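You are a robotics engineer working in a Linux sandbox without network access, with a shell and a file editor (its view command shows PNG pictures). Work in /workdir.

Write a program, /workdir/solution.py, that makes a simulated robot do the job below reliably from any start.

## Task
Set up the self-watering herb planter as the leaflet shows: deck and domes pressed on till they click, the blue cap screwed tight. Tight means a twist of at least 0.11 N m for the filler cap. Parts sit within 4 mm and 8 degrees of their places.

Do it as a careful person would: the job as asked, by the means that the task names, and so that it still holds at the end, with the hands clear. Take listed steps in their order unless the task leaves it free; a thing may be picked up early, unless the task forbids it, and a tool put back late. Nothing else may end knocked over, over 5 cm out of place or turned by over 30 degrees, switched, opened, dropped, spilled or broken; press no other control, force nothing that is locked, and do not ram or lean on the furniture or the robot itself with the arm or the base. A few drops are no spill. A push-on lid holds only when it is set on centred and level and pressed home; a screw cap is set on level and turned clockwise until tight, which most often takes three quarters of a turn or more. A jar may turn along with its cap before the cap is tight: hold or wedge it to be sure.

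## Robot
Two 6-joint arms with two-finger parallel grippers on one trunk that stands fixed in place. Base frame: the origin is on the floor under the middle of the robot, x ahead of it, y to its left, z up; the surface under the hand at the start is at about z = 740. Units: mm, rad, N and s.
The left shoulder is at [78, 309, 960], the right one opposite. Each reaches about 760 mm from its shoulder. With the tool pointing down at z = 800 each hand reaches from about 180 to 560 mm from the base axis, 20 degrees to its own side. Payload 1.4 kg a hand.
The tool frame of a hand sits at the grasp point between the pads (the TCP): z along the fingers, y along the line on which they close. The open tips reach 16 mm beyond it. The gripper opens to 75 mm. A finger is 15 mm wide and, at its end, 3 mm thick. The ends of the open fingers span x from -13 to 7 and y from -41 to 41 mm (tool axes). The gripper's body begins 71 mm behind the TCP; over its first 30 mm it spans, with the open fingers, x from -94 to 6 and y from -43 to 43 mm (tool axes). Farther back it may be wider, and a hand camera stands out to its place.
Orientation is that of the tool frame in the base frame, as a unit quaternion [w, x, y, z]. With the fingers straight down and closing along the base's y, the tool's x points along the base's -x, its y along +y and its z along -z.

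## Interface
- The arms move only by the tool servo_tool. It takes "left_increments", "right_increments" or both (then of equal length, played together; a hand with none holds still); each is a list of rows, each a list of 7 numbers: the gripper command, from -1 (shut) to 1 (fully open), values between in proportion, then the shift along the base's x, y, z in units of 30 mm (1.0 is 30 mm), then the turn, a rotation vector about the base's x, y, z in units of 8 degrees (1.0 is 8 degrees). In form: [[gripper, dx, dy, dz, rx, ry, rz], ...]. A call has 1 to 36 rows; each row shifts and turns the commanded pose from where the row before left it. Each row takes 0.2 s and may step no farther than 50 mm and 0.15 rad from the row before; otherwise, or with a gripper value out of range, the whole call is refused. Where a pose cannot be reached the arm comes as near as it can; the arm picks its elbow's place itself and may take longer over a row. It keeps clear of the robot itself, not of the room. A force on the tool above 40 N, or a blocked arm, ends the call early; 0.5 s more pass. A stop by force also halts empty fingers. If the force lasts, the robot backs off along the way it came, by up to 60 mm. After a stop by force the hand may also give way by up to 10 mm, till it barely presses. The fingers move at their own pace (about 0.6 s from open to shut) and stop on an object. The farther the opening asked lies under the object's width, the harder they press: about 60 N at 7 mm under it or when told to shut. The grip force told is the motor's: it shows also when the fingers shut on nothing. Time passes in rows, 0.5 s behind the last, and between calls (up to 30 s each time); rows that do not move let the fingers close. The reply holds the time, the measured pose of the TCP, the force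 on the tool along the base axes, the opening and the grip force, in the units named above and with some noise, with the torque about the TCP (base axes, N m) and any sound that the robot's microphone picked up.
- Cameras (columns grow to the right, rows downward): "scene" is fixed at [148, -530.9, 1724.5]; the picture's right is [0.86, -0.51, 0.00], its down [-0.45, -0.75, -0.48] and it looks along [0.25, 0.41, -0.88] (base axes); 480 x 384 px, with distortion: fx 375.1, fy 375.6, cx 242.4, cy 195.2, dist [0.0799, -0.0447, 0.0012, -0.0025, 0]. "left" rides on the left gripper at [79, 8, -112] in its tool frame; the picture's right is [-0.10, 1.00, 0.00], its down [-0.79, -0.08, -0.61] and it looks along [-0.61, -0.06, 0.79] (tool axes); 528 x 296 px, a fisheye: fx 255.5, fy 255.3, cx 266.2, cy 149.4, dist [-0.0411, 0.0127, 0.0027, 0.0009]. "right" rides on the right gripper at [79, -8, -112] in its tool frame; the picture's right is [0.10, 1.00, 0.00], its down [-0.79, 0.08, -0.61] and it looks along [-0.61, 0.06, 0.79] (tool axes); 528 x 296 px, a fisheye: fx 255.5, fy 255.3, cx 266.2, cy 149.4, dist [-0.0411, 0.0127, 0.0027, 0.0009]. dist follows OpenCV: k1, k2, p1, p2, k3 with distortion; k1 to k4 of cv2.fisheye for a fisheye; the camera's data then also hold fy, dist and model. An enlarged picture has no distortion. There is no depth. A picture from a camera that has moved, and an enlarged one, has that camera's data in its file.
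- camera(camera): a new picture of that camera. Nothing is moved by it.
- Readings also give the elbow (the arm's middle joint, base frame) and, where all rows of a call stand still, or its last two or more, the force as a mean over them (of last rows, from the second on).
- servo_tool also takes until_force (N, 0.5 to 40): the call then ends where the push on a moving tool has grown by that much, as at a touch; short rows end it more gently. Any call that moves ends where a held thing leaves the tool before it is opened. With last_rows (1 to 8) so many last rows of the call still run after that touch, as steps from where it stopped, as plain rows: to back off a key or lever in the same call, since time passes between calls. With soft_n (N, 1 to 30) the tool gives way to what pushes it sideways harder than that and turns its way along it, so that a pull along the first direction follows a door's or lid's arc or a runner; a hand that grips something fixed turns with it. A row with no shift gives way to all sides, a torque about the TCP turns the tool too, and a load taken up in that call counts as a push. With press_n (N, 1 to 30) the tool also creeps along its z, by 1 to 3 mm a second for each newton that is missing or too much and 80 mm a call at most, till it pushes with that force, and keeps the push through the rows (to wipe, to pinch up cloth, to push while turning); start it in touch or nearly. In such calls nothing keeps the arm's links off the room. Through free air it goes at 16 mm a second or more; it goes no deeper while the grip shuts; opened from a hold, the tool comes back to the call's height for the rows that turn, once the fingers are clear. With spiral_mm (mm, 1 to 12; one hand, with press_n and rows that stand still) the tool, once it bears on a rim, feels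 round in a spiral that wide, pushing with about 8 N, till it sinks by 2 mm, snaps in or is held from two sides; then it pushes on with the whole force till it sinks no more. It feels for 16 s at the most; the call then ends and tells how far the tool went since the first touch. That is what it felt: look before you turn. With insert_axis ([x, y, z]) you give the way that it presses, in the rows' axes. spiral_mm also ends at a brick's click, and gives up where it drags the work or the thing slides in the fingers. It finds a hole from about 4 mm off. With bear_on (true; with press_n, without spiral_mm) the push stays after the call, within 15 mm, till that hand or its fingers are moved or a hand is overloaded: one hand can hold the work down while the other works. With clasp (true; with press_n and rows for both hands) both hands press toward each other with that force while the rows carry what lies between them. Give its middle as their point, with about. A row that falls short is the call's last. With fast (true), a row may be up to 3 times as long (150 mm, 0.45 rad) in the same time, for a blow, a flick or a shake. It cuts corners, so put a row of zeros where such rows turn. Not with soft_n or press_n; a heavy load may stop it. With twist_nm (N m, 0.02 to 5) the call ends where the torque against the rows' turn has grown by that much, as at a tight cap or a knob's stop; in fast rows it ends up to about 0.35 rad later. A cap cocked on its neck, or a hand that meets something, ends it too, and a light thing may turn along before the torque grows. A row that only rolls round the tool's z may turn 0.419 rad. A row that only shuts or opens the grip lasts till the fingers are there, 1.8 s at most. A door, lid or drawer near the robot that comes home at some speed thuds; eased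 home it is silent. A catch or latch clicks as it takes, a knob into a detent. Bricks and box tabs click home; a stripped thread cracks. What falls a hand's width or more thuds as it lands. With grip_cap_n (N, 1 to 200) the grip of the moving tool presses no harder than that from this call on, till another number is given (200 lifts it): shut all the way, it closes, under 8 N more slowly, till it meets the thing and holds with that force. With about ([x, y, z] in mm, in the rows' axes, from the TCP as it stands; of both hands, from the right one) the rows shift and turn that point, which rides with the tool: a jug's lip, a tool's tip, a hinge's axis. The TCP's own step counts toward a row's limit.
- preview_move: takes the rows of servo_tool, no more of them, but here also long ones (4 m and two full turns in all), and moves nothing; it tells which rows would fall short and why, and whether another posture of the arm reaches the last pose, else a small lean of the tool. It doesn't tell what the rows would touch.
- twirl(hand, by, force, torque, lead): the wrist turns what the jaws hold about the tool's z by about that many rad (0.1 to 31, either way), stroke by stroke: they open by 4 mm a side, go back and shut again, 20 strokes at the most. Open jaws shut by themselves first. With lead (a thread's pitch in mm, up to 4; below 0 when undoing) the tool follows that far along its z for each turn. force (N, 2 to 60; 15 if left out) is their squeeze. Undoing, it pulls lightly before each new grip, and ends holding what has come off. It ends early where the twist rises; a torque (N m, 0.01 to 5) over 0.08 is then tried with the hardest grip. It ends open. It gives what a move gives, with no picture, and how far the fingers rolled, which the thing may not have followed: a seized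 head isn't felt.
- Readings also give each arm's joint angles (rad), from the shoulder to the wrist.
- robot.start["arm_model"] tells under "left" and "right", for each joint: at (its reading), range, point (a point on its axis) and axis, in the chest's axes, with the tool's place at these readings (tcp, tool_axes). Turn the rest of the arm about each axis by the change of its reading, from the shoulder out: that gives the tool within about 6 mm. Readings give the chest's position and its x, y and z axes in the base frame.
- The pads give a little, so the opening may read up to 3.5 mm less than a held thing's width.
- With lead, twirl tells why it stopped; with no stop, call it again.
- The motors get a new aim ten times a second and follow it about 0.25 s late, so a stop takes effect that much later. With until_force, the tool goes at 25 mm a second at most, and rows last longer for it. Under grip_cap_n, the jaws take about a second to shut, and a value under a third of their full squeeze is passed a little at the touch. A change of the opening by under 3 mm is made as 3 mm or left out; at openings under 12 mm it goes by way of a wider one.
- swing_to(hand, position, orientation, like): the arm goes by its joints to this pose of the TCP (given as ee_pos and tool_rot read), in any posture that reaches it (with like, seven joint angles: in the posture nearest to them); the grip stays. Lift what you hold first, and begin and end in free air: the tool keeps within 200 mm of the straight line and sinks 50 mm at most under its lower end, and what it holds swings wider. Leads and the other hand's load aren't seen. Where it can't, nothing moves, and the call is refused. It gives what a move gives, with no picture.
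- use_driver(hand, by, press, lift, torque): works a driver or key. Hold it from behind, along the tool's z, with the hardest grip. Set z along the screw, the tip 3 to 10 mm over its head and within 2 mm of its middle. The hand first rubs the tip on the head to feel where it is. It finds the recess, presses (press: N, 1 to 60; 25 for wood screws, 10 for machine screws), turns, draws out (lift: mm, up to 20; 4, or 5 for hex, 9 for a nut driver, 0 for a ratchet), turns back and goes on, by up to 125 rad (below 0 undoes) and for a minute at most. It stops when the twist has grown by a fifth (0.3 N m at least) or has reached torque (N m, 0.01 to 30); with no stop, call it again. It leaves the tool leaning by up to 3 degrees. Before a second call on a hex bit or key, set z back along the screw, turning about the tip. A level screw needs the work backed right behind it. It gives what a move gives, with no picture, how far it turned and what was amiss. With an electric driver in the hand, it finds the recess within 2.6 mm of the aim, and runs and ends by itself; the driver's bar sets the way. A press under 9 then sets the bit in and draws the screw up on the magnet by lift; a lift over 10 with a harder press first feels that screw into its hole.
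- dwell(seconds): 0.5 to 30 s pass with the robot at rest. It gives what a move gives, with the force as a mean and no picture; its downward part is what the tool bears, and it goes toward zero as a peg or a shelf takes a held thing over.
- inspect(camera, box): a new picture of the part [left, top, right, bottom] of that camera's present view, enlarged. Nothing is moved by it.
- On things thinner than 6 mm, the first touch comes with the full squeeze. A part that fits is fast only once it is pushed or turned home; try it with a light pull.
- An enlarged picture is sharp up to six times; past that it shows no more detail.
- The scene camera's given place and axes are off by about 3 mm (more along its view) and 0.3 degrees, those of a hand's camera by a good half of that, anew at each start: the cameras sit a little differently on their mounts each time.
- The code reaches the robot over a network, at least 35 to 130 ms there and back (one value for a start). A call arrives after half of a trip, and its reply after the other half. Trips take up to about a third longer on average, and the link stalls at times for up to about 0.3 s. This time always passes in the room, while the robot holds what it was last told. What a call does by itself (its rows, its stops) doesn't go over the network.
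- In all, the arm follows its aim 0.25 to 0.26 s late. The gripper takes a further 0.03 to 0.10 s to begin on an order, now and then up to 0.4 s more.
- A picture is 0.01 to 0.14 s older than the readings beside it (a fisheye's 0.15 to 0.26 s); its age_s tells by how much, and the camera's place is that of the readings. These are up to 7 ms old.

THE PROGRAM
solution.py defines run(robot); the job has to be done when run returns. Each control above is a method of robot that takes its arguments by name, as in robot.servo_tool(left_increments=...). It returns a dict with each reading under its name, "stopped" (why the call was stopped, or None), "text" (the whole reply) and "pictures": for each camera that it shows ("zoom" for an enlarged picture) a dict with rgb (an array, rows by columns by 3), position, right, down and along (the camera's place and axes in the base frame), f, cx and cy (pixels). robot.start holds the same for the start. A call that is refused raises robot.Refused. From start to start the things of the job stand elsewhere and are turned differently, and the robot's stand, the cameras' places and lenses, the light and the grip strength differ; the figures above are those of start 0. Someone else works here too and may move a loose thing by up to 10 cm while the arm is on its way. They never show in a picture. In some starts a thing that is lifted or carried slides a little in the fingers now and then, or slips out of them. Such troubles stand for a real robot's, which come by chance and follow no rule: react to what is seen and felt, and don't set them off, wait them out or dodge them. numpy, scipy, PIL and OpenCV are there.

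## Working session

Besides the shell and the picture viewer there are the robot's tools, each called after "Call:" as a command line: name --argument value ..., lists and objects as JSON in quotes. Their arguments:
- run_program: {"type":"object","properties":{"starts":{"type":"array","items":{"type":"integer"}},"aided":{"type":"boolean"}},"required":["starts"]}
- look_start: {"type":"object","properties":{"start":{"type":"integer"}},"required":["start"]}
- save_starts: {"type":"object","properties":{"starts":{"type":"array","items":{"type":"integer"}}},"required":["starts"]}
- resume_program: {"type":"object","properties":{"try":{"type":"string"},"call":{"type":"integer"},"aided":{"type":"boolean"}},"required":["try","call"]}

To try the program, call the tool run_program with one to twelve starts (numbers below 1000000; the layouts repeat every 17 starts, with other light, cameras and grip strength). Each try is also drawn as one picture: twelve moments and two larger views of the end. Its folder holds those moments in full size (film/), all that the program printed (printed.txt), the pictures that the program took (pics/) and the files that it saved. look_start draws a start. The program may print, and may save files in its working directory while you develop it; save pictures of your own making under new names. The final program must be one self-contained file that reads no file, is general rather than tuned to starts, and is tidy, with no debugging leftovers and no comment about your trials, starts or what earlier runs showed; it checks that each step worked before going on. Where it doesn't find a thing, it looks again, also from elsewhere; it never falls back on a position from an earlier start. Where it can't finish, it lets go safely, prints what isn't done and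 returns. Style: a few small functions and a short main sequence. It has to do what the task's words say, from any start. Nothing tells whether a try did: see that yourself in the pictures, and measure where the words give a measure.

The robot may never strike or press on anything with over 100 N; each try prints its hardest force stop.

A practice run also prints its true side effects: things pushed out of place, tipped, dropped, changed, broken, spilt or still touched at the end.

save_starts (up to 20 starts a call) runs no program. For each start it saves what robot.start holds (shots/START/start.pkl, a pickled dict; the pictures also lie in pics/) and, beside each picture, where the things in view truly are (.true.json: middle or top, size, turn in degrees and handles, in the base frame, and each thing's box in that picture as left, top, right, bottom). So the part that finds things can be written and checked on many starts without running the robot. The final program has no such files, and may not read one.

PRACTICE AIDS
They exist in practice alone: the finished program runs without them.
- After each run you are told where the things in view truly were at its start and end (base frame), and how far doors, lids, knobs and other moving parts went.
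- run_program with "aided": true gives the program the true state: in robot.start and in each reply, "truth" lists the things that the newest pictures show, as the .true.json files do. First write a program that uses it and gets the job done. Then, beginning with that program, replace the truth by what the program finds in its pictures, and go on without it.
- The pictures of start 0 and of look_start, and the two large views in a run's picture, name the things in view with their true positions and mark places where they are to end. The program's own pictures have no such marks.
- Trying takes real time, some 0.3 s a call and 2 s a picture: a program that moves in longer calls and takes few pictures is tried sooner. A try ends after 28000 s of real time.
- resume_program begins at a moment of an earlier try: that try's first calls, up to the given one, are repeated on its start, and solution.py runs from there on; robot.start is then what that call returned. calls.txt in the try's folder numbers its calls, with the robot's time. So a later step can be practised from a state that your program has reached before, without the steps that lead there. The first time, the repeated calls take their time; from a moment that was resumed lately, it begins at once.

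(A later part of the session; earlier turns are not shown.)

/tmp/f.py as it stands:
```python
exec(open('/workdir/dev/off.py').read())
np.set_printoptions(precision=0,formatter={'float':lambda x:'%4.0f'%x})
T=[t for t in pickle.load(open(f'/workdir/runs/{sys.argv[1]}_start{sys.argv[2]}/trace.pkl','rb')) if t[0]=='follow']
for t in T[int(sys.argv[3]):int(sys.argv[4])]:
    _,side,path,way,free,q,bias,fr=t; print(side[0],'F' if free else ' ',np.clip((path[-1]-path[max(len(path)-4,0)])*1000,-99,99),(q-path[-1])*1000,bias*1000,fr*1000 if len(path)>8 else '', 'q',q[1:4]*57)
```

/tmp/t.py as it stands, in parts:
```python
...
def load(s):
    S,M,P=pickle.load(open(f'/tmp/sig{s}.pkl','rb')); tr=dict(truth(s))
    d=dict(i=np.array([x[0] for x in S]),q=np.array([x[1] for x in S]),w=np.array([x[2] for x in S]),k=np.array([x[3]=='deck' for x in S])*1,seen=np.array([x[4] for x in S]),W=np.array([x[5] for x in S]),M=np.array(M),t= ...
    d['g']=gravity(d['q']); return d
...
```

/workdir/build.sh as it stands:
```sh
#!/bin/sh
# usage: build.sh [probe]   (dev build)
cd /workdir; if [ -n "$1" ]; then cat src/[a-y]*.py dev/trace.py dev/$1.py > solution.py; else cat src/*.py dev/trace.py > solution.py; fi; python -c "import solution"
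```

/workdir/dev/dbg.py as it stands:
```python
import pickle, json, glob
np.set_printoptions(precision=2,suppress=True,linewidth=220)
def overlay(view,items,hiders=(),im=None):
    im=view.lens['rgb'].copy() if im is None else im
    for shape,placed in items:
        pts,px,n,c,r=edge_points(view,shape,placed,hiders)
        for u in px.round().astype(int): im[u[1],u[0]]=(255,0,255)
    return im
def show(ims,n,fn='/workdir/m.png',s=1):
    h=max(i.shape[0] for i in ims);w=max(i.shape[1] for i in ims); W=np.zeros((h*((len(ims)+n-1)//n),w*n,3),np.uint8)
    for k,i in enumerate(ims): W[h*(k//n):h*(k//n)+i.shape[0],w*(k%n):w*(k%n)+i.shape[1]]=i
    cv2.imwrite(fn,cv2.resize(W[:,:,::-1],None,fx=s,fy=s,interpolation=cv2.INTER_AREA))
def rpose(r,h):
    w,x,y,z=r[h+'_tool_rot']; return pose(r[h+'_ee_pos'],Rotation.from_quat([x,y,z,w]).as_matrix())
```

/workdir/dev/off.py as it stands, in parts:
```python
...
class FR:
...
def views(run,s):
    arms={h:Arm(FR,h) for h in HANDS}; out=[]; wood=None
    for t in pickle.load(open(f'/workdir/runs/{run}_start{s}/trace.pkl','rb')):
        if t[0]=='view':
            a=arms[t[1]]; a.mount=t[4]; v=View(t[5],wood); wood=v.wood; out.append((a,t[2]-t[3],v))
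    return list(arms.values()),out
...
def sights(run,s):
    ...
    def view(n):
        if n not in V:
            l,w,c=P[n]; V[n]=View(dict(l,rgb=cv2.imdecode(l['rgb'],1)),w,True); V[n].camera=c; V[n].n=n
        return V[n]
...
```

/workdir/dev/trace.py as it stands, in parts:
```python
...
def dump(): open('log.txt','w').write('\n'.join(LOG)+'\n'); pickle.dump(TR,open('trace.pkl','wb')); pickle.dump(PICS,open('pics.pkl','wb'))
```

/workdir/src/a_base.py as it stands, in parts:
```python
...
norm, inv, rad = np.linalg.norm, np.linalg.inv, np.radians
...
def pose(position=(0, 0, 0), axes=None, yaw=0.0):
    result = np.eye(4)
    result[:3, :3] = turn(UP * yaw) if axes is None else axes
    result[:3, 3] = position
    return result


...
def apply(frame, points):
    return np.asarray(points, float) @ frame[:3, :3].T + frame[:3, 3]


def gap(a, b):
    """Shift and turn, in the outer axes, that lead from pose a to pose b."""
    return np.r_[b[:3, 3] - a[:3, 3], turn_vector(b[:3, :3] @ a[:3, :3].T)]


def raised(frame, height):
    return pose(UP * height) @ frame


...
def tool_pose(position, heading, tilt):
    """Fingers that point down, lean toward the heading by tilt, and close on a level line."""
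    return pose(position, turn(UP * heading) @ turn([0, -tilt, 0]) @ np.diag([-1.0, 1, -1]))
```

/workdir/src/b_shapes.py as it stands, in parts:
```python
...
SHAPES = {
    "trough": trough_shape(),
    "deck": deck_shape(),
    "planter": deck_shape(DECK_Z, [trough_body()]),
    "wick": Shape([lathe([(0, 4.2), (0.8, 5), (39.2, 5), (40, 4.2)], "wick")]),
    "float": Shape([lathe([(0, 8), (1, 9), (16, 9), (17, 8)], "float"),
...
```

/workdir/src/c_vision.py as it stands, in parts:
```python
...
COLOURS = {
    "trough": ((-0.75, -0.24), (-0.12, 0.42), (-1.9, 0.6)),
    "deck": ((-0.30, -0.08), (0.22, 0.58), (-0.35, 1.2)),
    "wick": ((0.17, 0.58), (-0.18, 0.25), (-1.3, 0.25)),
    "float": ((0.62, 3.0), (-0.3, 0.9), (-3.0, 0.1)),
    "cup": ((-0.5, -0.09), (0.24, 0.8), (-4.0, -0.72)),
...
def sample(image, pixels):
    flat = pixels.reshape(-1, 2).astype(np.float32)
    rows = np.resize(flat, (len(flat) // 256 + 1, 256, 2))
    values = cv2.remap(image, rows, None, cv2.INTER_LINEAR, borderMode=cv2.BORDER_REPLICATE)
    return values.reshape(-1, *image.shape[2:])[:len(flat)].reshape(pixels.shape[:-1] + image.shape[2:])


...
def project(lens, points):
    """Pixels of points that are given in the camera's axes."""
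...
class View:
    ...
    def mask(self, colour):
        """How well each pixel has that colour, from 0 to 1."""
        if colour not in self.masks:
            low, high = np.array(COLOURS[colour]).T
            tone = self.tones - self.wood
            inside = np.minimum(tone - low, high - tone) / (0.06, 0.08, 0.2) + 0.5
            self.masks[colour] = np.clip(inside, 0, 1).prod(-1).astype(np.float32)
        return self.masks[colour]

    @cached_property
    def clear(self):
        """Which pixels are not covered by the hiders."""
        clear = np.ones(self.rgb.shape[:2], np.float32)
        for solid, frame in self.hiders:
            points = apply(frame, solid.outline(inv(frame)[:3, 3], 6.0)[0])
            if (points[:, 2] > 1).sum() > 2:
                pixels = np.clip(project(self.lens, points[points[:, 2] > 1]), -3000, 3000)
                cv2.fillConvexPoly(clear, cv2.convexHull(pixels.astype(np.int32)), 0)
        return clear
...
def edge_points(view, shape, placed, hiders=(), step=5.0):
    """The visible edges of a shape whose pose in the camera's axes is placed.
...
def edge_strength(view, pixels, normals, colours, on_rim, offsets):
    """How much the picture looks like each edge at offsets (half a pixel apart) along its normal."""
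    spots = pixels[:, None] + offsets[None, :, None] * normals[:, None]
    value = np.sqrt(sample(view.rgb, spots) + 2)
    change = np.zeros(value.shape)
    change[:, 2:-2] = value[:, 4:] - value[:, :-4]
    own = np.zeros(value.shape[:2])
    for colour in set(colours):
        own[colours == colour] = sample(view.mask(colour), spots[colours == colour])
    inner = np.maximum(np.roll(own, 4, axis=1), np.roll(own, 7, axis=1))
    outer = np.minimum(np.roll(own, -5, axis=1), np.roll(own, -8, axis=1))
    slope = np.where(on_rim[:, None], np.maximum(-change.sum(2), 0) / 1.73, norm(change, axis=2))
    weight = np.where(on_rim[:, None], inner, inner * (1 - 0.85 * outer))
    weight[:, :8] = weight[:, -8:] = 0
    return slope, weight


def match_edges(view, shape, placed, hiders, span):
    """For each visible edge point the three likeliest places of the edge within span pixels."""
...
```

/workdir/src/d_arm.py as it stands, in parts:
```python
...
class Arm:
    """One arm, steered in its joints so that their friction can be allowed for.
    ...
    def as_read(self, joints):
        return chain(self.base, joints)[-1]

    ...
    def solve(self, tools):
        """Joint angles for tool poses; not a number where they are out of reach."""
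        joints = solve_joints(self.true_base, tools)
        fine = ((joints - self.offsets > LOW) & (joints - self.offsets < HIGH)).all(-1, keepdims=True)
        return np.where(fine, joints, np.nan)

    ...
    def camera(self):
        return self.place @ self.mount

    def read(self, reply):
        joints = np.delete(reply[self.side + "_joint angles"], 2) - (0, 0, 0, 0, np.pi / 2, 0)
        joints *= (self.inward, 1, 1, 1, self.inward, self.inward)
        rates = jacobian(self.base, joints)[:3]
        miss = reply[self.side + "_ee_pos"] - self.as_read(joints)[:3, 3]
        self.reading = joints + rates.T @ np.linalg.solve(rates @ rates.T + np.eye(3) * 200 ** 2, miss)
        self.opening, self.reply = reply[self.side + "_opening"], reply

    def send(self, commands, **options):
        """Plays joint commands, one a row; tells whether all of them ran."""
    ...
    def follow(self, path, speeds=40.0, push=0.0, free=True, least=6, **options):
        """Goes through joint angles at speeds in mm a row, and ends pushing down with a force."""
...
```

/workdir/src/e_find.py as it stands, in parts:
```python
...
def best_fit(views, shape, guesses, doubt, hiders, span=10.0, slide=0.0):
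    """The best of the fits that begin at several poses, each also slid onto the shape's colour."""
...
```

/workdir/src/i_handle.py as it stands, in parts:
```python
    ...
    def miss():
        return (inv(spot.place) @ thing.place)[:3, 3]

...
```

View /workdir/m.png

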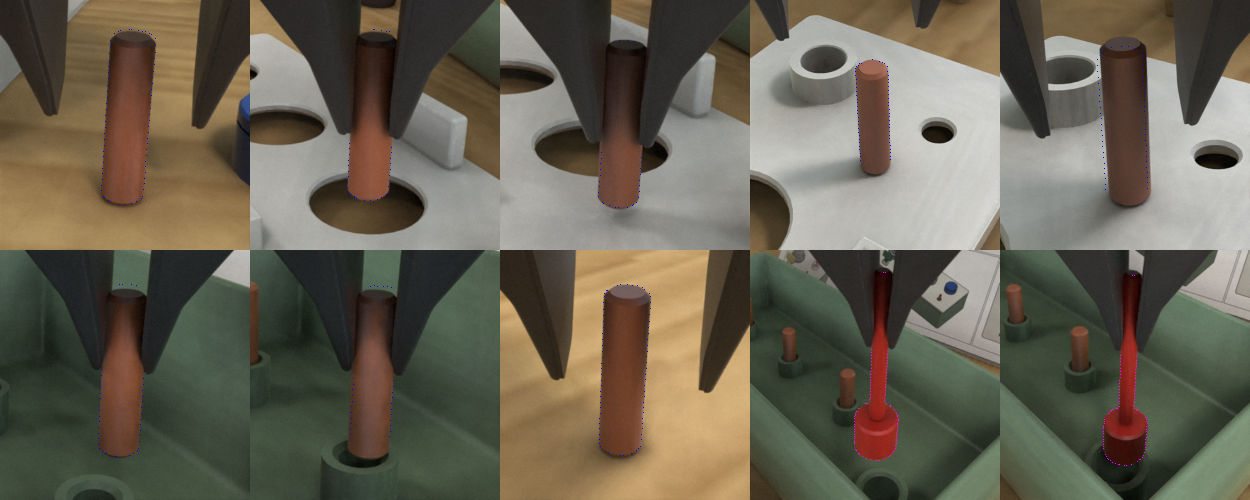

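```bash
cd /workdir && for f in p9 p10 p11 p12; do echo "--- $f"; cat dev/$f.py | cut -c1-220; done; OMP_NUM_THREADS=1 python /tmp/f.py 013 0 26 80
```

```text
--- p9

def run(robot):
    p=P(robot,'right')
    try:
        print({k:v for k,v in robot.preview_move(right_increments=[[1,0,0,0,0,0,0]]).items()})
        print({k:v for k,v in robot.preview_move(right_increments=[[1,20,0,0,0,0,0]]).items()})
        near=robot.start['left_ee_pos'][1]>430
        q0=solve_joints(p.base,tool_pose((520,0,900),rad(33),rad(25 if near else 40)))
        p.go(q0,tag='far'); p.swing(q0,'swing')
        for j in (2,1,3):
            for d in [10,20,25,30,35,40,45,50,30,10,0,-10,-20,-25,-30,-35,-40,-45,-50,-20,10,25,0]:
                p.play([q0+np.eye(6)[j]*d/1000]*3,(j,d))
        p.swing(q0,'swing')
        p.play([q0]*3,'still')
        for d in [10,20,30,35,40,45,50,0,-20,-30,-35,-40,-45,0]:
            p.swing(q0+np.eye(6)[2]*d/1000,('sw',d))
    finally:
        pickle.dump(p.log,open('log.pkl','wb'))
--- p10
def run(robot):
    rng=np.random.default_rng(int(robot.start['left_ee_pos'][1]*10))
    p=P(robot,'right'); pos=lambda q:p.fk(q)[:3,3]
    try:
        for tilt in (42,33):
            q0=solve_joints(p.base,tool_pose((520,0,860),rad(33),rad(tilt))); print('bend',q0[2]-.24)
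            p.go(q0,tag='far')
            for i in range(5):
                d=np.array([1,1,-1,1,1,1])*np.array([20,50,50,40,30,30])/1000
                p.go(q0-d+rng.normal(0,.004,6),rest=0,relax=0,tag='pre'); f=FRICTION*np.sign(d)+SAG; s=p.q
                p.play([s+f*.5,s+f]+[s+(q0-s)*u+f for u in(.2,.45,.68,.85,.95,1,1)]+[q0+SAG],('smooth',q0))
                for k in range(2):
                    q=p.q.copy(); d=np.r_[0,0,0,rng.choice([-10,-5,5,10],2),0]/1000; f=FRICTION*np.sign(d)+SAG
                    p.play([q+f*.7,q+d/2+f,q+d+f,q+d+f,q+d+SAG],('trim',q+d))
                q=p.q.copy(); d=np.r_[0,15,0,0,0,0]/1000; f=FRICTION*np.sign(d)+SAG
                p.play([q+f*.7,q+f,q+d/2+f,q+d+f,q+d+f,q+d+SAG],('j2',q+d))
        p.g=-1
        p.go(solve_joints(p.base,tool_pose((400,-200,900),0,rad(30))),tag='far')
        p.go(solve_joints(p.base,tool_pose((340,-300,800),0,rad(30))),tag='far')
        qa=solve_joints(p.base,tool_pose((340,-300,730),0,rad(30)))
        def say(t):
            r=p.r; print(t,pos(p.q),'cmd-q',(p.c-p.q)*1000,'F',np.array(r.get('right_mean force',r['right_ft_force'])),r['right_moment'],r['stopped'])
        p.go(qa,n=12,rest=0,relax=0,tag='down',until_force=8); say('touch'); print(p.r['text'].split('\n')[0],p.r['text'].split('\n')[-1])
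        p.play([p.c]*3,'still'); say('still')
        p.play([p.c]*3,'still'); say('still')
        qt=p.q.copy(); J=jacobian(p.base,qt)[:3]/1000; print('J',J[2]*1000)
        qu=solve_joints(p.base,raised(p.fk(qt),15)); p.swing(qu); say('up')
        p.go(qt,n=4,tag='down'); say('back')
        for F in (5,10,20,30,10,0):
            c=qt+SAG+J.T@[0,0,-F]/STIFFNESS; p.play(list(np.linspace(p.c,c,4)[1:])+[c]*3,('ff',F)); say('ff%d'%F)
        for dz in (5,10,20,0):
            c=solve_joints(p.base,raised(p.fk(qt),-dz)); p.play(list(np.linspace(p.c,c,4)[1:])+[c]*3,('dz',dz)); say('dz%d'%dz)
        p.swing(qu); p.go(qt,n=4,tag='down'); say('back')
        p.play([p.c]*8,'press',press_n=15,insert_axis=[0,0,-1]); say('press'); 
        p.play([p.c]*3,'still'); say('still')
        p.swing(qu); p.go(qt,n=4,tag='down'); say('back')
        p.play([p.c]*4,'spiral',press_n=10,insert_axis=[0,0,-1],spiral_mm=5); say('spiral'); print([x for x in p.r['text'].split('\n') if not x.startswith(('left','right_','chest'))])
        p.play([p.c]*3,'still'); say('still')
        p.swing(qu)
    finally:
        pickle.dump(p.log,open('log.pkl','wb'))
--- p11
POSES=((35,330,990,0,10),(35,440,900,0,0),(28,520,900,45,25),(48,515,910,-45,30),(40,430,880,-15,45),(60,430,920,-65,5),(10,420,900,60,10),(-5,500,920,0,22),(-5,330,930,0,0),(-35,400,930,0,12))
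def run(robot):
    arms=[Arm(robot,s) for s in HANDS]
    try:
        for a in arms: a.follow([a.solve(a.around(-35,290,1000))])
        for a in arms:
            for p in POSES:
                q=a.solve(a.around(*p)); a.follow([q])
                trace('view',a.side,a.reading,a.slack,a.mount,robot.camera(camera=a.side)['pictures'][a.side],q)
            a.follow([a.solve(a.around(-35,290,1000))])
        if abs(robot.start['left_ee_pos'][1]-438.8)<.2:
          for a in arms[1:]:
            for b in(-40,0,30,60):
              for tilt,dh in((0,0),(0,90),(0,-90),(25,0),(-30,0)):
                for r in range(300,120,-15):
                    T=a.around(b,r,770,dh,tilt); mid=a.around(b,330,900,dh,tilt)
                    rows=[[1,*(gap(x,y)/np.repeat([30,rad(8)],3)).tolist()] for x,y in((a.aim,mid),(mid,T))]
                    t=robot.preview_move(right_increments=rows)['text']
                    if 'short' in t: print(b,tilt,dh,r,T[:2,3],solve_joints(a.base,T)*100,t[28:110]); break
    finally: dump()
--- p12
import re
def run(robot):
    arms=[Arm(robot,s) for s in HANDS]; out=[]
    for a in arms: a.follow([a.solve(a.around(-35,290,1000))])
    a=arms[1]
    for y in(-380,-150,-30,70):
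      for z in (770,820,870):
        for tilt in(-30,0,15,30,45):
          for h in(-60,0,45,90,135):
            xs=np.arange(460,120,-5.); T=np.array([tool_pose((x,y,z),rad(h),rad(tilt)) for x in xs]); q=a.solve(T)
            ok=np.isfinite(q).all(1)&(q[:,2]>.9)
            if ok.sum()<8: continue
            T=T[ok]; mid=a.around(20,380,950)
            rows=[[1,*(gap(x,y_)/np.repeat([30,rad(8)],3)).tolist()] for x,y_ in((a.aim,mid),(mid,T[0]),(T[0],T[-1]))]
            t=robot.preview_move(right_increments=rows)['text']
            out.append((T[0],T[-1],t))
    pickle.dump(out,open('prev.pkl','wb'))
r F [  -0  -30  -16   46   -0   -0] [  -0   16   -3    5    0   -2] [  -2   -3   -0   -1   -0   -3]  q [  62   61   23]
r F [   2   99   74  -99    1    2] [  -2    6    1    2   -6   -8] [  -2   -8    1   -3   -0   -3] [  10   31   14   14   18   21] q [  13  132   -0]
r F [  -0   81   -0  -86    1    4] [  -0    2   -3   -1    4    6] [  -1  -11    0   -3    2    0]  q [  23  131   -9]
r   [   0    0    0   22   -9    0] [   1   -0    0   -4    4   -0] [  -1  -11    1   -3    2    0]  q [  23  131   -8]
r   [   3  -25   99  -99    2  -10] [   0  -11   12   10    5   -6] [  -1  -11    1   -3    2    0]  q [  21  141  -23]
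r F [  -2  -99   19   99   -1   -2] [   1  -20    3  -12    6    2] [  -1  -11    1   -3    2    0]  q [   4  144  -11]
r F [ -99   17  -90   99    1    1] [   3    4    3    2   10    8] [  -1   -5    0    1    2    0] [  10   26   14   16   17   20] q [  15   85   80]
l F [ -99    8   55  -99    5    8] [   4    2    6    7    6    7] [  -0   -4    2   -1   -1   -0] [   9   28   18   20   17   22] q [  19  118   16]
l F [  -2   69  -12  -56   -1   -2] [   2    1    1   -2   -3   -2] [  -1   -5    0   -4   -3   -3] [  10   27   17   21   16   21] q [  31  115    5]
l   [   0    0    0   -2    8    0] [  -0   -0    0   -7   -1    0] [  -2   -6   -0   -3   -3   -2]  q [  31  115    5]
l F [   1  -45  -18   64    0    1] [   0   -4    7   -5    0   -1] [  -2   -6   -0   -3   -3   -2]  q [  28  115    8]
l F [   0   99  -82  -78    0    0] [   3   -3   -6    2   -5   -7] [  -2   -4   -2   -1   -3   -2] [  10   27   18   22   16   20] q [  47   73   32]
l F [  -1   51  -12  -35   -0    3] [  -2    0  -13    9    1    4] [  -3   -3   -1   -2   -1    0]  q [  55   67   30]
l   [   0    0    0    6  -24    0] [  -0   -1    0   -1    4    2] [  -3   -3    4   -5   -1    0]  q [  55   67   31]
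l   [   9   26   44  -78   25   -6] [   2   -2    8   -6    4   -4] [  -3   -3    4   -5   -1    0]  q [  57   70   26]
l F [  -4  -64   20   44   -2   -3] [  -1   11    5   -2   -2   -1] [  -3   -3    4   -5   -1    0]  q [  48   74   31]
l F [  99  -79   36   99   14   30] [  -5   -5    7   -4   -2    3] [  -3   -7    2   -4   -1    0] [  10   29   18   24   15   19] q [  14   86   80]
r F [  65    2   73  -99   -7   -8] [   2   -1    2    6    1   -1] [  -2   -6   -1    1    2    0] [  11   26   14   16   17   20] q [  16  129    0]
r F [   2   81  -24  -57    1    2] [  -3   -2    6   -2    3    2] [  -3   -6   -1   -2    2    1]  q [  28  128  -12]
r   [   0    0    0   -4  -10    0] [  -1    0   -0   -8    4   -0] [  -3   -5   -3   -1    2    1]  q [  29  128  -13]
r F [  -1  -57  -13   70   -0   -0] [  -0   -0    4   -8    1    0] [  -3   -5   -3   -1    2    1]  q [  25  127   -9]
r F [   1   27   93  -99    1    1] [   4  -12   12    1    1    3] [  -3   -5   -5    2    2    1] [  10   26   16   18   17   20] q [  56   59   29]
r F [  -4   56  -28  -30   -5   -1] [  -2   -5   -9   -1   -2   -8] [  -4   -1   -9    2    1   -0]  q [  65   50   28]
r   [   0    0    0   23  -29    0] [  -0   -0  -19   12    8    0] [  -4    1   -6    2    2   -0]  q [  65   49   30]
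r   [   0    0    0   -1   -6    0] [  -1   -1   -1    2    6    0] [  -4    1   -6    2    2   -0]  q [  65   49   30]
r   [  13    4   99  -99   33   12] [   1  -17   -9   33    6    7] [  -4    1   -6    2    2   -0]  q [  64   55   23]
r F [  -0    8    8  -18   -2   -2] [  -3    5   -6   11   -1   -7] [  -4    1   -6    2    2   -0]  q [  64   54   24]
r   [   0    0    0   -0   -9    0] [  -1    1   -2    0    6    0] [  -4    1   -6    2    2   -0]  q [  64   54   24]
r   [   7    5   69  -91   13    5] [   3   -9  -22   37    7    7] [  -4    1   -6    2    2   -0]  q [  64   57   21]
r F [  -1    6   12  -19   -2   -2] [  -3    3    4   -4   -0   -2] [  -4    1   -6    2    2   -0]  q [  63   57   22]
r   [   0    0    0   33  -11    0] [  -0   -0    0  -29    8   -2] [  -4   -0   -6    2    2   -0]  q [  63   57   22]
r   [   0    0    0   23   -9    0] [  -0   -1    1  -22    5   -0] [  -4   -0   -6    2    2   -0]  q [  63   57   22]
r   [   3  -52   99  -99    5    5] [   1    9    3  -37    1    9] [  -4   -0   -6    2    2   -0]  q [  60   68    9]
r F [   0  -99   78   23    0    0] [  -1   13  -12    9   -0   -0] [  -4   -0   -6    2    2   -0]  q [  50   77   11]
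r F [ -59  -99   99   21   42   96] [   0  -18    4    4    2    1] [  -4   -5   -2   -1    2   -0] [  10   30   17   16   16   20] q [  -8  149   22]
r F [ -25   99   14  -99   -7  -25] [   0   14    2   -1    0    1] [  -4    2   -3   -2    1   -1] [  10   27   16   16   16   20] q [   9  153    0]
r F [ -24   99   13  -99   -7  -25] [  -2    5    3   -0    3   -3] [  -4   -3   -4   -2    1   -1]  q [   9  152    0]
r F [ -26   99   15  -99   -8  -27] [  -6   -4    6    2   -4   -5] [  -4   -5   -4   -2    1    0]  q [   7  154    0]
r   [   0    0    0  -10   -6    0] [   1    1   -1   -7    3    0] [  -1   -5   -6   -3    3    2]  q [   7  154   -1]
r F [  -1  -85  -25   99   -0   -1] [  -2  -11   -1   -2   -1    1] [  -1   -5   -6   -3    3    2]  q [   2  152    6]
r F [  51   99  -99   17  -44  -88] [  -3   -9    2   -1    2    3] [  -1   -1   -6   -2    3    2] [   9   23   15   16   16   18] q [  50   68   34]
r F [   3   50  -10  -39    4    0] [  -0   -3  -11    8    6    0] [  -0    2   -6   -1    2    1]  q [  57   62   31]
r   [   0    0    0   22  -14    0] [  -1   -1    0   -5    5    0] [  -0    3   -3   -4    2    1]  q [  57   62   32]
r   [   2   32   30  -61   -0    0] [   1  -19   -6   18    2   -0] [  -0    3   -3   -4    2    1]  q [  58   64   30]
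r F [  -0    9    7  -13   -1    0] [  -1    3   -5   -3   -1    0] [  -0    3   -3   -4    2    1]  q [  58   62   31]
r   [   0    0    0   11    3    0] [   2    0    3  -10    3   -0] [  -0    3   -1   -3    2    1]  q [  58   62   31]
r   [   1   22   29  -51    3    2] [   1    4   -1   -1    2   16] [  -0    3   -1   -3    2    1]  q [  59   64   28]
r F [  -1  -65   25   40   -1   -1] [   1   17   -3    1    1    0] [  -0    3   -1   -3    2    1]  q [  51   68   33]
r F [ -66   -5   74  -69   -3   -8] [  -4  -13   25  -13    1   -4] [  -0   -3    0   -4    2    1] [   9   27   18   17   16   19] q [  41   79   33]
r F [   1   52  -16  -36    0    1] [  -1   -3    4    1    2    3] [   1    1   -7    1    2    3] [   9   29   15   15   16   18] q [  54   67   34]
r   [   0    0    0    6   13    0] [  -1   -0    0   -2    1    0] [   1    2   -8    1    1    2]  q [  54   67   34]
r F [  -0  -23  -31   54   -0   -0] [   1   10    2    1    1    0] [   1    2   -8    1    1    2]  q [  53   66   37]
r F [   1   28   82  -99    1    1] [   6    3   -6    4    1   -1] [   1   -1   -9    0    1    2] [   9   31   16   15   16   18] q [  31   89   33]
r F [  -7   60  -20  -23   -9   -2] [   3   -8    7   -9    4   -1] [  -1   -2   -7   -1    1    2]  q [  41   81   34]
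```

```bash
cd /workdir && cat > dev/p13.py <<'E'
def run(robot):
    a=Arm(robot,'right'); rng=np.random.default_rng(int(robot.start['left_ee_pos'][1]*10)); out=[]; t0=_t.time(); n=0
    def play(cs,tag,goal):
        nonlocal n; q0=a.reading.copy(); a.send(cs); n+=1; out.append((tag,q0,np.array(cs),a.reading.copy(),goal))
    try:
        for P,tilt in (((540,0,860),35),((420,-200,830),12)):
            T=tool_pose(P,rad(30),rad(tilt)); a.follow([a.solve(raised(T,40))]); a.follow([a.solve(T)]); 
            F=np.array([8,28,17,17,17,18])/1000
            # small full-arm moves, leads learnt by direction
            lead=np.array([-F,F]); k=np.arange(6)
            for i in range(10):
                g=a.solve(pose(rng.uniform(-4,4,3))@T)
                for it in range(3):
                    q=a.reading; d=g-q; mv=np.abs(d)>0.0015; w=(d>0)*1; mid=lead.mean(0); L=np.where(mv,lead[w,k],mid); d=d*mv
                    play([q+(L+mid)/2,q+L,q+L+d*.5,q+L+d*.85,q+L+d,q+L+d,q+d+mid],('lead',it),g)
                    lead[w,k]+=0.8*(g-a.reading)*mv
            # dither
            b=np.zeros(6)
            for i in range(6):
                g=a.solve(pose(rng.uniform(-4,4,3))@T)
                for it in range(2):
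                    s=np.array([1,1,-1,1,1,1])
                    play([g+b+s*F*m*(-1)**j for j,m in enumerate(np.linspace(1.7,.6,16)) for _ in range(2)]+[g+b],('dith',it),g)
                    b+=0.8*(g-a.reading)
            # one joint ramps
            for j in (1,2,3,4):
                q=a.reading.copy()
                for d in [12,18,21,24,27,30,33,36,39,42,45,-0,-6,-9,-12,-15,-18,-21,-24,-27] if j!=1 else [15,20,25,30,33,36,39,42,45,48,0,-10,-15,-20,-23,-26,-29,-32,-35]:
                    play([q+np.eye(6)[j]*d/1000]*2,('ramp',j,d),q)
        print('calls',n,_t.time()-t0); t0=_t.time()
        for i in range(3): robot.camera(camera='right')
        print('cam',(_t.time()-t0)/3); t0=_t.time()
        for i in range(3): robot.inspect(camera='right',box=[200,100,300,200])
        print('zoom',(_t.time()-t0)/3); t0=_t.time()
        for i in range(3): a.send([a.reading]*30)
        print('30 rows',(_t.time()-t0)/3); t0=_t.time()
        for i in range(3): a.send([a.reading]*2)
        print('2 rows',(_t.time()-t0)/3)
    finally: pickle.dump(out,open('probe.pkl','wb'))
E
./build.sh p13
```

```text
(no output)
```

Call:
run_program --starts '[0]'

```text
start 0: the program ran to its end; ended at 478 s after 258 calls; force stops 0; side effects: none; picture: runs/014_start0/film.png
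truly, at the start (base frame, mm): planter trough middle [543.0, 39.0, 772.0], turned -106.0 degrees; clay wick middle [308.0, -324.0, 760.0], turned 63.0 degrees; plant cup middle [409.0, 415.0, 761.0], turned 84.0 degrees; peat pellet middle [530.0, 359.0, 763.0], turned 117.0 degrees; basil marker middle [543.0, -365.0, 770.0], turned -90.0 degrees; clay wick middle [472.0, -254.0, 760.0], turned -119.0 degrees; plant cup middle [357.0, 317.0, 761.0], turned -156.0 degrees; peat pellet middle [639.0, 270.0, 763.0], turned -61.0 degrees; thyme marker middle [544.0, -225.0, 770.0], turned -90.0 degrees; clay wick middle [662.0, -257.0, 760.0], turned -66.0 degrees; plant cup middle [477.0, 551.0, 761.0], turned 159.0 degrees; peat pellet middle [549.0, 273.0, 763.0], turned -149.0 degrees; mint marker middle [543.0, -295.0, 770.0], turned -90.0 degrees; level float middle [593.0, -240.0, 781.0], turned -116.0 degrees; planter deck middle [348.0, 63.0, 757.0], turned -92.0 degrees; seed dome middle [394.0, 535.0, 762.0], turned 18.0 degrees
truly, at the end (base frame, mm): planter trough middle [543.0, 39.0, 772.0], turned -106.0 degrees; clay wick middle [308.0, -324.0, 760.0], turned 63.0 degrees; plant cup middle [409.0, 415.0, 761.0], turned 84.0 degrees; peat pellet middle [530.0, 359.0, 763.0], turned 117.0 degrees; basil marker middle [543.0, -365.0, 770.0], turned -90.0 degrees; clay wick middle [472.0, -254.0, 760.0], turned -119.0 degrees; plant cup middle [357.0, 317.0, 761.0], turned -156.0 degrees; peat pellet middle [639.0, 270.0, 763.0], turned -61.0 degrees; thyme marker middle [544.0, -225.0, 770.0], turned -90.0 degrees; clay wick middle [662.0, -257.0, 760.0], turned -66.0 degrees; plant cup middle [477.0, 551.0, 761.0], turned 159.0 degrees; peat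 pellet middle [549.0, 273.0, 763.0], turned -149.0 degrees; mint marker middle [543.0, -295.0, 770.0], turned -90.0 degrees; level float middle [593.0, -240.0, 781.0], turned -116.0 degrees; planter deck middle [348.0, 63.0, 757.0], turned -92.0 degrees; seed dome middle [394.0, 535.0, 762.0], turned 18.0 degrees
calls 242 513.5130662918091
cam 1.1988578637440999
zoom 1.1319324970245361
30 rows 6.6379514535268145
2 rows 1.455807129542033
```

```bash
cd /workdir && ls runs | tail -2
```

```text
013_start3
014_start0
```

```bash
cd /workdir && cat > /tmp/a.py <<'E'
exec(open('/workdir/dev/off.py').read())
np.set_printoptions(formatter={'float':lambda x:'%3.0f'%x})
O=pickle.load(open('runs/014_start0/probe.pkl','rb')); a=Arm(FR,'right'); line=''; last=None
for tag,q0,cs,q,g in O:
    if tag[0]=='ramp':
        if last!=tag[1]: print(line); line=f'J{tag[1]+1}: '
        last=tag[1]; line+=f'{tag[2]}:{(q-g)[tag[1]]*1000:.1f} '
    else:
        last=None
        if tag[1]==0: print(line); line=f'{tag[0]} d{(g-q0)*1000}'
        line+=f' {(q-g)*1000} {norm(gap(a.as_read(g),a.as_read(q))[:3]):.1f}'
print(line)
E
OMP_NUM_THREADS=1 python /tmp/a.py
```

```text
lead d[ -1 -18  37 -18  -1  -2] [  1  15  -4   4   1  -2] 7.6 [ -1  -0  10 -10   1  -0] 2.4 [ -2   0  10  -7   1  -2] 3.4
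lead d[  5  31 -64  30   1   5] [ -2  -3  -0   3  -1   2] 1.7 [ -2   8  -1   3  -1   1] 4.5 [ -0   4  -3   2  -1   1] 1.5
lead d[ -2 -28  45 -21   0  -2] [  0   4 -12   7  -0  -2] 1.8 [ -0  -6   0  -2  -0  -2] 3.5 [ -0  -3   0   9  -0   2] 2.0
lead d[ -1  15 -25   4  -0  -3] [  1  -1  -9   4   0  -3] 4.0 [  1  -2  11  -9   0  -3] 2.1 [  1  -1   6  -5   0   3] 1.3
lead d[-11   7  -9   2  -6 -11] [  2   0 -14  12  -4   4] 4.0 [  2   1  -4   5   3   2] 0.6 [  1   1   0  -0  -2  -3] 0.7
lead d[ 10 -16  36 -20   8  11] [ -0   4 -10   4  -7  -4] 1.7 [  0  -7  15  -9   4   3] 1.4 [ -1  -4  13 -10   2   3] 2.0
lead d[ -5  12 -37  26  -6  -8] [  1  -2   1  -3   4  -1] 1.1 [  1   3   1   7  -1  -1] 3.4 [  3   2  -1   6   1  -1] 2.4
lead d[  1 -14  26 -20   2   5] [ -2   4 -11   2   1  -2] 3.0 [ -1  -2   6 -10  -0  -2] 0.6 [ -2   8 -13   1  -1   5] 2.9
lead d[  9  -3 -14  22   5   1] [  0  -1   9  -9  -3  -1] 1.8 [  0  -1  -8  10   1  -1] 2.0 [ -1  -0  -1   3  -1  -1] 0.5
lead d[ -1  -0  -2   1  -0  -0] [  1  -0 -14   1   2   0] 5.9 [ -1  -0   2   1  -2   0] 1.1 [ -1  -0   2   1  -0   0] 1.1
dith d[  2   2  -0  -4   1   1] [  0   6   5   4  -3  -1] 6.4 [ -0  -7   5  -7   1  -2] 2.9
dith d[ -9  26 -29  12  -6  -6] [  1   9  -8   6   2   2] 2.6 [ -1   7 -13   6  -2  -0] 1.5
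dith d[  1  -8  12  -4   3   1] [ -0  -5   5  -5   0   1] 1.4 [  0   3   7  -3   0  -1] 3.7
dith d[ -4 -17  34 -23  -2  -2] [  2 -11  18  -9   2   2] 2.4 [  0   2  -7   2  -0  -0] 1.7
dith d[  3   5  -6   3   2   3] [ -2  -1   6  -0   1  -0] 2.4 [  2   2  -4   0  -0  -0] 1.3
dith d[  0  12 -24  14   1   2] [ -3  -3  -3  -1  -2  -2] 3.3 [ -0   2   6   0  -0   0] 3.9
J2: 15:1.2 20:1.8 25:2.1 30:4.8 33:5.5 36:5.7 39:6.3 42:8.4 45:10.9 48:13.6 0:10.8 -10:10.1 -15:9.1 -20:9.0 -23:9.3 -26:8.2 -29:7.6 -32:7.2 -35:-3.5 
J3: 12:14.0 18:24.5 21:24.6 24:24.8 27:29.9 30:30.0 33:36.4 36:36.5 39:37.0 42:40.5 45:43.9 0:24.6 -6:23.2 -9:15.7 -12:3.8 -15:0.0 -18:-1.8 -21:-5.3 -24:-5.4 -27:-8.6 
J4: 12:-0.0 18:5.6 21:5.8 24:5.7 27:11.3 30:11.4 33:14.7 36:14.6 39:17.9 42:18.4 45:18.6 0:13.4 -6:8.1 -9:2.9 -12:2.9 -15:0.9 -18:0.7 -21:-13.5 -24:-13.8 -27:-13.8 
J5: 12:1.7 18:1.8 21:2.0 24:10.9 27:10.9 30:11.1 33:17.9 36:18.1 39:18.1 42:25.1 45:24.9 0:12.9 -6:1.9 -9:2.2 -12:0.2 -15:0.1 -18:-8.3 -21:-10.3 -24:-9.9 -27:-12.9 
lead d[  3  -9  13  -6   2   1] [ -3   8  -2  -1  -3  -1] 2.5 [ -1   5  -1  -1   4  -1] 2.1 [ -3  -4  -1  -1  -7  -1] 2.1
lead d[ -5   5 -28  29   6  -7] [ -0   9  -3   7  -3  -3] 2.9 [  0   2   0   2  -1  -2] 1.3 [ -1  -6  -0 -11  -1  -0] 4.0
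lead d[ -5   9   5   3  -0  -6] [  2   1   5  -1   1  -3] 2.2 [ -3  -1   1  -0   0  -3] 1.2 [ -0  -1   0  -0   1   3] 0.2
lead d[ 20   5   5 -11   3  17] [ -4  -2  -0   4  -1  -2] 1.8 [  0   2  -1   4  -2   7] 1.2 [  2  -2  -1  -3   5   4] 1.9
lead d[-13 -24  19  13  -7 -15] [  2   3  -2   4   1  -3] 0.9 [ -0  -2   4  -0   1  -3] 1.1 [  0   2  -2  -0   1  -1] 0.7
lead d[  3   8  19 -26  -0   4] [ -0   1  -4   4  -0   1] 0.8 [ -0   2   6  -3  -0   1] 2.5 [ -1   1   1   0   0   1] 0.7
lead d[ -8  -2 -12  12  -2  -9] [  0   2   3  -2  -1   2] 1.4 [  1   0   2  -0  -0  -1] 1.0 [  3   0   0  -0  -0  -1] 1.3
lead d[ -1  14 -27  12   1   3] [  1  -2  -1  -1  -1   4] 1.6 [  0   2  -2  -0  -1   2] 0.7 [  1   1  -1  -0  -1  -0] 0.7
lead d[ 10  -7  13  -6   3  12] [ -1   1  -3  -1  -3  -1] 1.0 [ -1   1  -1  -1   1  -1] 0.7 [  0   1  -1  -1   1  -1] 0.6
lead d[-17  -0 -13  15  -5 -16] [  0   0   2  -2  -1  -0] 0.7 [  1   0  -5   5  -0  -0] 1.2 [  3   0   6  -4   1  -0] 2.2
dith d[  2   8   0 -11   0   5] [ -1   9  -1   1  -0  -3] 3.3 [ -1   1   1  -3  -1   0] 0.6
dith d[  1  -4 -12  17   1  -0] [  2  -2   5   1   1   0] 2.1 [  0  -0   2  -3  -0   0] 0.4
dith d[  8 -16  16   0   2   8] [ -1  -2   1  -2   0   1] 0.8 [ -2  -0  -3   4  -2  -3] 1.0
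dith d[ -2  -4  19 -15   1  -2] [  3   1  -1  -1   1   3] 1.2 [  0  -3   4  -1   3   1] 1.1
dith d[  7  15 -22   6  -1   7] [ -0   4  -7   1  -3  -6] 2.1 [ -2  -4   6  -1  -1   1] 1.5
dith d[-10 -13  16  -4  -1 -13] [ -2  -0   3   1   1   1] 1.6 [  2   2  -6   2  -1  -1] 1.6
J2: 15:0.9 20:4.0 25:4.2 30:8.7 33:12.8 36:16.7 39:16.8 42:22.5 45:29.2 48:29.3 0:25.9 -10:21.5 -15:21.3 -20:15.1 -23:9.1 -26:9.2 -29:2.0 -32:0.1 -35:-1.0 
J3: 12:0.7 18:4.9 21:7.9 24:11.5 27:11.8 30:18.8 33:21.8 36:25.7 39:28.0 42:30.7 45:35.7 0:14.7 -6:6.6 -9:6.4 -12:-1.0 -15:-2.2 -18:-7.8 -21:-7.9 -24:-13.4 -27:-13.6 
J4: 12:2.0 18:4.4 21:5.8 24:14.8 27:14.8 30:23.4 33:23.3 36:23.5 39:23.6 42:34.1 45:36.0 0:14.9 -6:13.2 -9:13.2 -12:0.6 -15:-1.0 -18:-1.2 -21:-1.3 -24:-16.8 -27:-16.7 
J5: 12:2.3 18:1.8 21:6.5 24:6.6 27:11.1 30:12.0 33:16.2 36:23.0 39:22.9 42:25.9 45:26.0 0:14.2 -6:9.0 -9:7.2 -12:1.7 -15:-0.1 -18:-5.2 -21:-7.2 -24:-6.6 -27:-12.3 
```

```bash
cd /workdir && python - <<'E'
import re
p='src/c_vision.py'; s=open(p).read()
s=s.replace('''    @cached_property
    def clear(self):''','''    def likeness(self, colour, pixels):
        """A milder mask at some pixels, which allows for shade and gloss."""
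        low, high = np.array(COLOURS[colour]).T
        tone = sample(self.tones, pixels) - self.wood
        excess = np.maximum(np.maximum(low - tone, tone - high) + (0.02, 0.02, 0.1), 0) / (0.13, 0.18, 0.9)
        return np.exp(-(excess ** 2).sum(-1))

    @cached_property
    def clear(self):''')
s=s.replace('''own[colours == colour] = sample(view.mask(colour), spots[colours == colour])''','''own[colours == colour] = view.likeness(colour, spots[colours == colour])''')
s=s.replace('''    weight = np.where(on_rim[:, None], inner, inner * (1 - 0.85 * outer))
''','''    weight = np.sqrt(inner) * np.where(on_rim[:, None], 1, 0.25 + 0.75 * np.clip(1 - outer / (inner + 0.02), 0, 1))
''')
s=s.replace('''[-0.09''','''[-0.09''')
open(p,'w').write(s)
p='src/b_shapes.py'; s=open(p).read()
print(s.count('RIM + 1'))
E
cat > /tmp/t.py <<'E'
exec(open('/workdir/dev/off.py').read())
import time
kinds=sys.argv[1].split(',')
for s in sys.argv[2:]:
    S=sights('013',s); o_=''; t0=time.time(); sh=[]
    for o in S:
        if o.kind not in kinds or o.doubt[3]>.2: continue
        seen,share,cov=best_fit(o.views,SHAPES[o.kind],[o.guess],o.doubt,o.hiders,o.span,o.slide); sh.append((o.share,share))
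        d=gap(np.eye(4),inv(o.seen)@seen)*(1,1,1,57,57,57)
        if norm(d[:3])>1.5 or share<.75: print(s,o.n,o.kind,'%.2f %.2f'%(o.share,share),d.round(1),'cam',seen[:3,3].round(1))
    print(s,np.mean(sh,0),time.time()-t0)
E
OMP_NUM_THREADS=1 python /tmp/t.py wick,float 0 11
```

```text
2
0 9 wick 0.10 0.89 [-0.8 -0.7  2.4 -0.   0.1  0. ] cam [ -2.4 -37.9 160.4]
0 27 wick 0.50 0.85 [-6.6 -0.1 -0.2  0.2 -1.6 -0.1] cam [  2.  -40.7 152.5]
0 31 wick 0.66 0.86 [-5.8 -0.6  3.6  0.  -0.3 -0. ] cam [  1.7 -31.5 157. ]
0 [0.77 0.91] 1.4420008659362793
11 2 wick 0.00 0.00 [ 0. -0. -0.  0.  0.  0.] cam [ -1.1 -42.1 161.7]
11 9 wick 0.03 0.97 [-1.2 -1.   0.9 -0.1  0.1  0. ] cam [ -3.9 -37.3 160.1]
11 32 wick 0.80 0.15 [ 1.6 -2.1 -1.  -0.3 -0.2  0. ] cam [ -0.8 -39.3 162.3]
11 [0.74 0.91] 1.4386396408081055
```

```bash
cd /workdir && cat > dev/sh2.py <<'E'
# refit and show; usage: sh2.py run cols size start:n ...
exec(open('/workdir/dev/off.py').read())
run,cols,size,*ns=sys.argv[1:]; C={}; ims=[]; size=int(size)
for item in ns:
    s,n=item.split(':'); S=C.setdefault(s,sights(run,s)); n=int(n)
    L=[o for o in S if o.n==n]; v=L[0].views[0]; k=size/v.size[1]; im=cv2.resize(v.lens['rgb'],None,fx=k,fy=k,interpolation=cv2.INTER_AREA if k<1 else cv2.INTER_CUBIC)
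    for o in {o.kind:o for o in L[::-1]}.values():
        seen,share,_=best_fit(o.views,SHAPES[o.kind],[o.guess],o.doubt,o.hiders,o.span,o.slide); print(item,o.kind,'%.2f'%share,gap(np.eye(4),inv(o.guess)@seen)*(1,1,1,57,57,57))
        for u in ((edge_points(v,SHAPES[o.kind],seen,o.hiders,7/k)[1]+.5)*k).astype(int): im[u[1],u[0]]=(255,0,255) if o.kind!='wick' else (0,255,255)
    ims.append(im[::-1,::-1])
rows=[np.hstack(ims[i:i+int(cols)]) for i in range(0,len(ims),int(cols))]; show(rows,1)
E
OMP_NUM_THREADS=1 python dev/sh2.py 013 5 220 11:2 11:32 0:19 0:25 0:12
```

```text
11:2 wick 0.00 [ 0. -0. -0.  0.  0.  0.]
11:32 wick 0.15 [ 0.72  0.12 -0.53 -0.03 -0.04  0.  ]
0:19 wick 0.86 [ 0.03  0.06  0.24  0.02  0.85 -0.01]
0:25 wick 0.82 [ 0.03  0.03 -0.18  0.11 -0.37  0.  ]
0:12 wick 0.88 [ 0.08  0.01 -0.13  0.15 -0.35  0.02]
```

View /workdir/m.png

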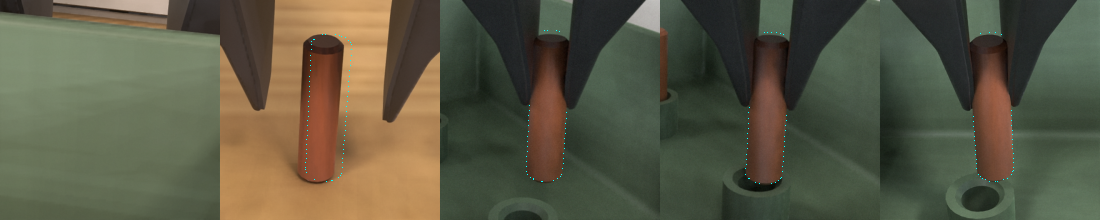

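```bash
cd /workdir && cat > /tmp/t2.py <<'E'
exec(open('/workdir/dev/off.py').read())
src=open('/workdir/src/c_vision.py').read()
for pw,expr in ((.5,'np.sqrt(sample(view.rgb, spots) + 2)'),(1,'sample(view.rgb, spots)/18'),(2,'sample(view.rgb, spots)**2/2500')):
    exec(src.replace('np.sqrt(sample(view.rgb, spots) + 2)',expr))
    for s,ns in (('0',(1,2,3,5,8,9,10,12,15,16,17,19,21,30,33,34,36)),):
        S=sights('013',s); out=[]
        for n in ns:
            o=[o for o in S if o.n==n][0]; v=o.views[0]
            seen,share,cov=best_fit(o.views,SHAPES[o.kind],[o.seen],(4,4,4,.01,.01,.01),o.hiders,20,0)
            _,pts,nm,pl,sc=match_edges(v,SHAPES['wick'],seen,o.hiders,10); miss=pl[:,0]-(project(v.lens,apply(seen,pts))*nm).sum(1)
            top=(pts[:,2]>39.1)&(sc[:,0]>0); side=(pts[:,2]>2)&(pts[:,2]<38)&(sc[:,0]>0); bot=(pts[:,2]<.9)&(sc[:,0]>0); k=norm(seen[:3,3])/v.lens['f']
            out.append('%d:r%.1f t%.2f s%.2f b%.2f'%(n,norm(seen[:3,3]),*(np.median(miss[m])*k if m.any() else 9 for m in (top,side,bot))))
        print(pw,' | '.join(out))
print(v.lens['rgb'].shape,v.lens['f'])
E
OMP_NUM_THREADS=1 python /tmp/t2.py 2>/dev/null
```

```text
0.5 1:r211.4 t0.00 s-0.02 b0.14 | 2:r158.7 t-0.02 s0.00 b-0.04 | 3:r160.6 t-0.16 s-0.00 b0.01 | 5:r161.1 t9.00 s0.02 b-0.03 | 8:r223.8 t-0.01 s0.00 b9.00 | 9:r166.8 t0.16 s-0.00 b9.00 | 10:r161.1 t-0.91 s0.00 b0.00 | 12:r161.5 t-0.72 s0.00 b-0.04 | 15:r211.6 t-0.01 s-0.02 b0.10 | 16:r160.5 t0.14 s-0.01 b0.05 | 17:r155.4 t-0.94 s-0.00 b-0.03 | 19:r155.5 t9.00 s-0.00 b0.02 | 21:r155.3 t9.00 s-0.00 b0.02 | 30:r216.7 t-0.00 s-0.02 b0.08 | 33:r163.4 t-0.03 s0.01 b-0.02 | 34:r157.5 t-1.07 s-0.00 b-0.00 | 36:r160.6 t-0.04 s0.03 b-0.05
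1 1:r210.9 t0.02 s-0.01 b0.12 | 2:r158.0 t-0.05 s0.00 b-0.03 | 3:r160.1 t0.54 s-0.00 b0.00 | 5:r160.2 t9.00 s0.01 b-0.02 | 8:r223.0 t-0.01 s0.00 b9.00 | 9:r166.2 t0.11 s-0.00 b9.00 | 10:r161.0 t-0.93 s-0.00 b0.00 | 12:r161.5 t-0.70 s0.00 b-0.06 | 15:r211.3 t-0.01 s-0.01 b0.04 | 16:r159.8 t0.03 s-0.01 b0.01 | 17:r156.1 t-0.75 s-0.00 b-0.01 | 19:r156.2 t9.00 s-0.01 b0.06 | 21:r155.6 t9.00 s-0.00 b0.02 | 30:r216.2 t0.00 s-0.01 b0.04 | 33:r162.6 t-0.12 s0.00 b0.02 | 34:r158.1 t-0.90 s0.00 b0.00 | 36:r160.6 t-0.04 s0.02 b-0.05
2 1:r211.8 t-0.03 s0.04 b0.69 | 2:r157.1 t-0.05 s0.00 b-0.17 | 3:r159.4 t-0.28 s0.01 b-0.01 | 5:r159.4 t9.00 s0.01 b-0.04 | 8:r221.7 t-0.02 s0.01 b-0.77 | 9:r165.4 t0.16 s-0.00 b9.00 | 10:r160.9 t9.00 s-0.00 b0.01 | 12:r161.4 t-0.76 s-0.00 b-0.02 | 15:r210.5 t-0.02 s-0.02 b0.07 | 16:r159.1 t-0.01 s0.00 b-0.03 | 17:r157.4 t9.00 s-0.00 b-0.01 | 19:r157.1 t9.00 s-0.00 b0.07 | 21:r156.7 t9.00 s-0.00 b0.04 | 30:r216.7 t-0.05 s0.03 b0.64 | 33:r160.8 t-0.65 s0.00 b0.01 | 34:r159.4 t-0.53 s-0.00 b0.00 | 36:r160.6 t-0.07 s0.00 b-0.05
(528, 528, 3) 1350.7
```

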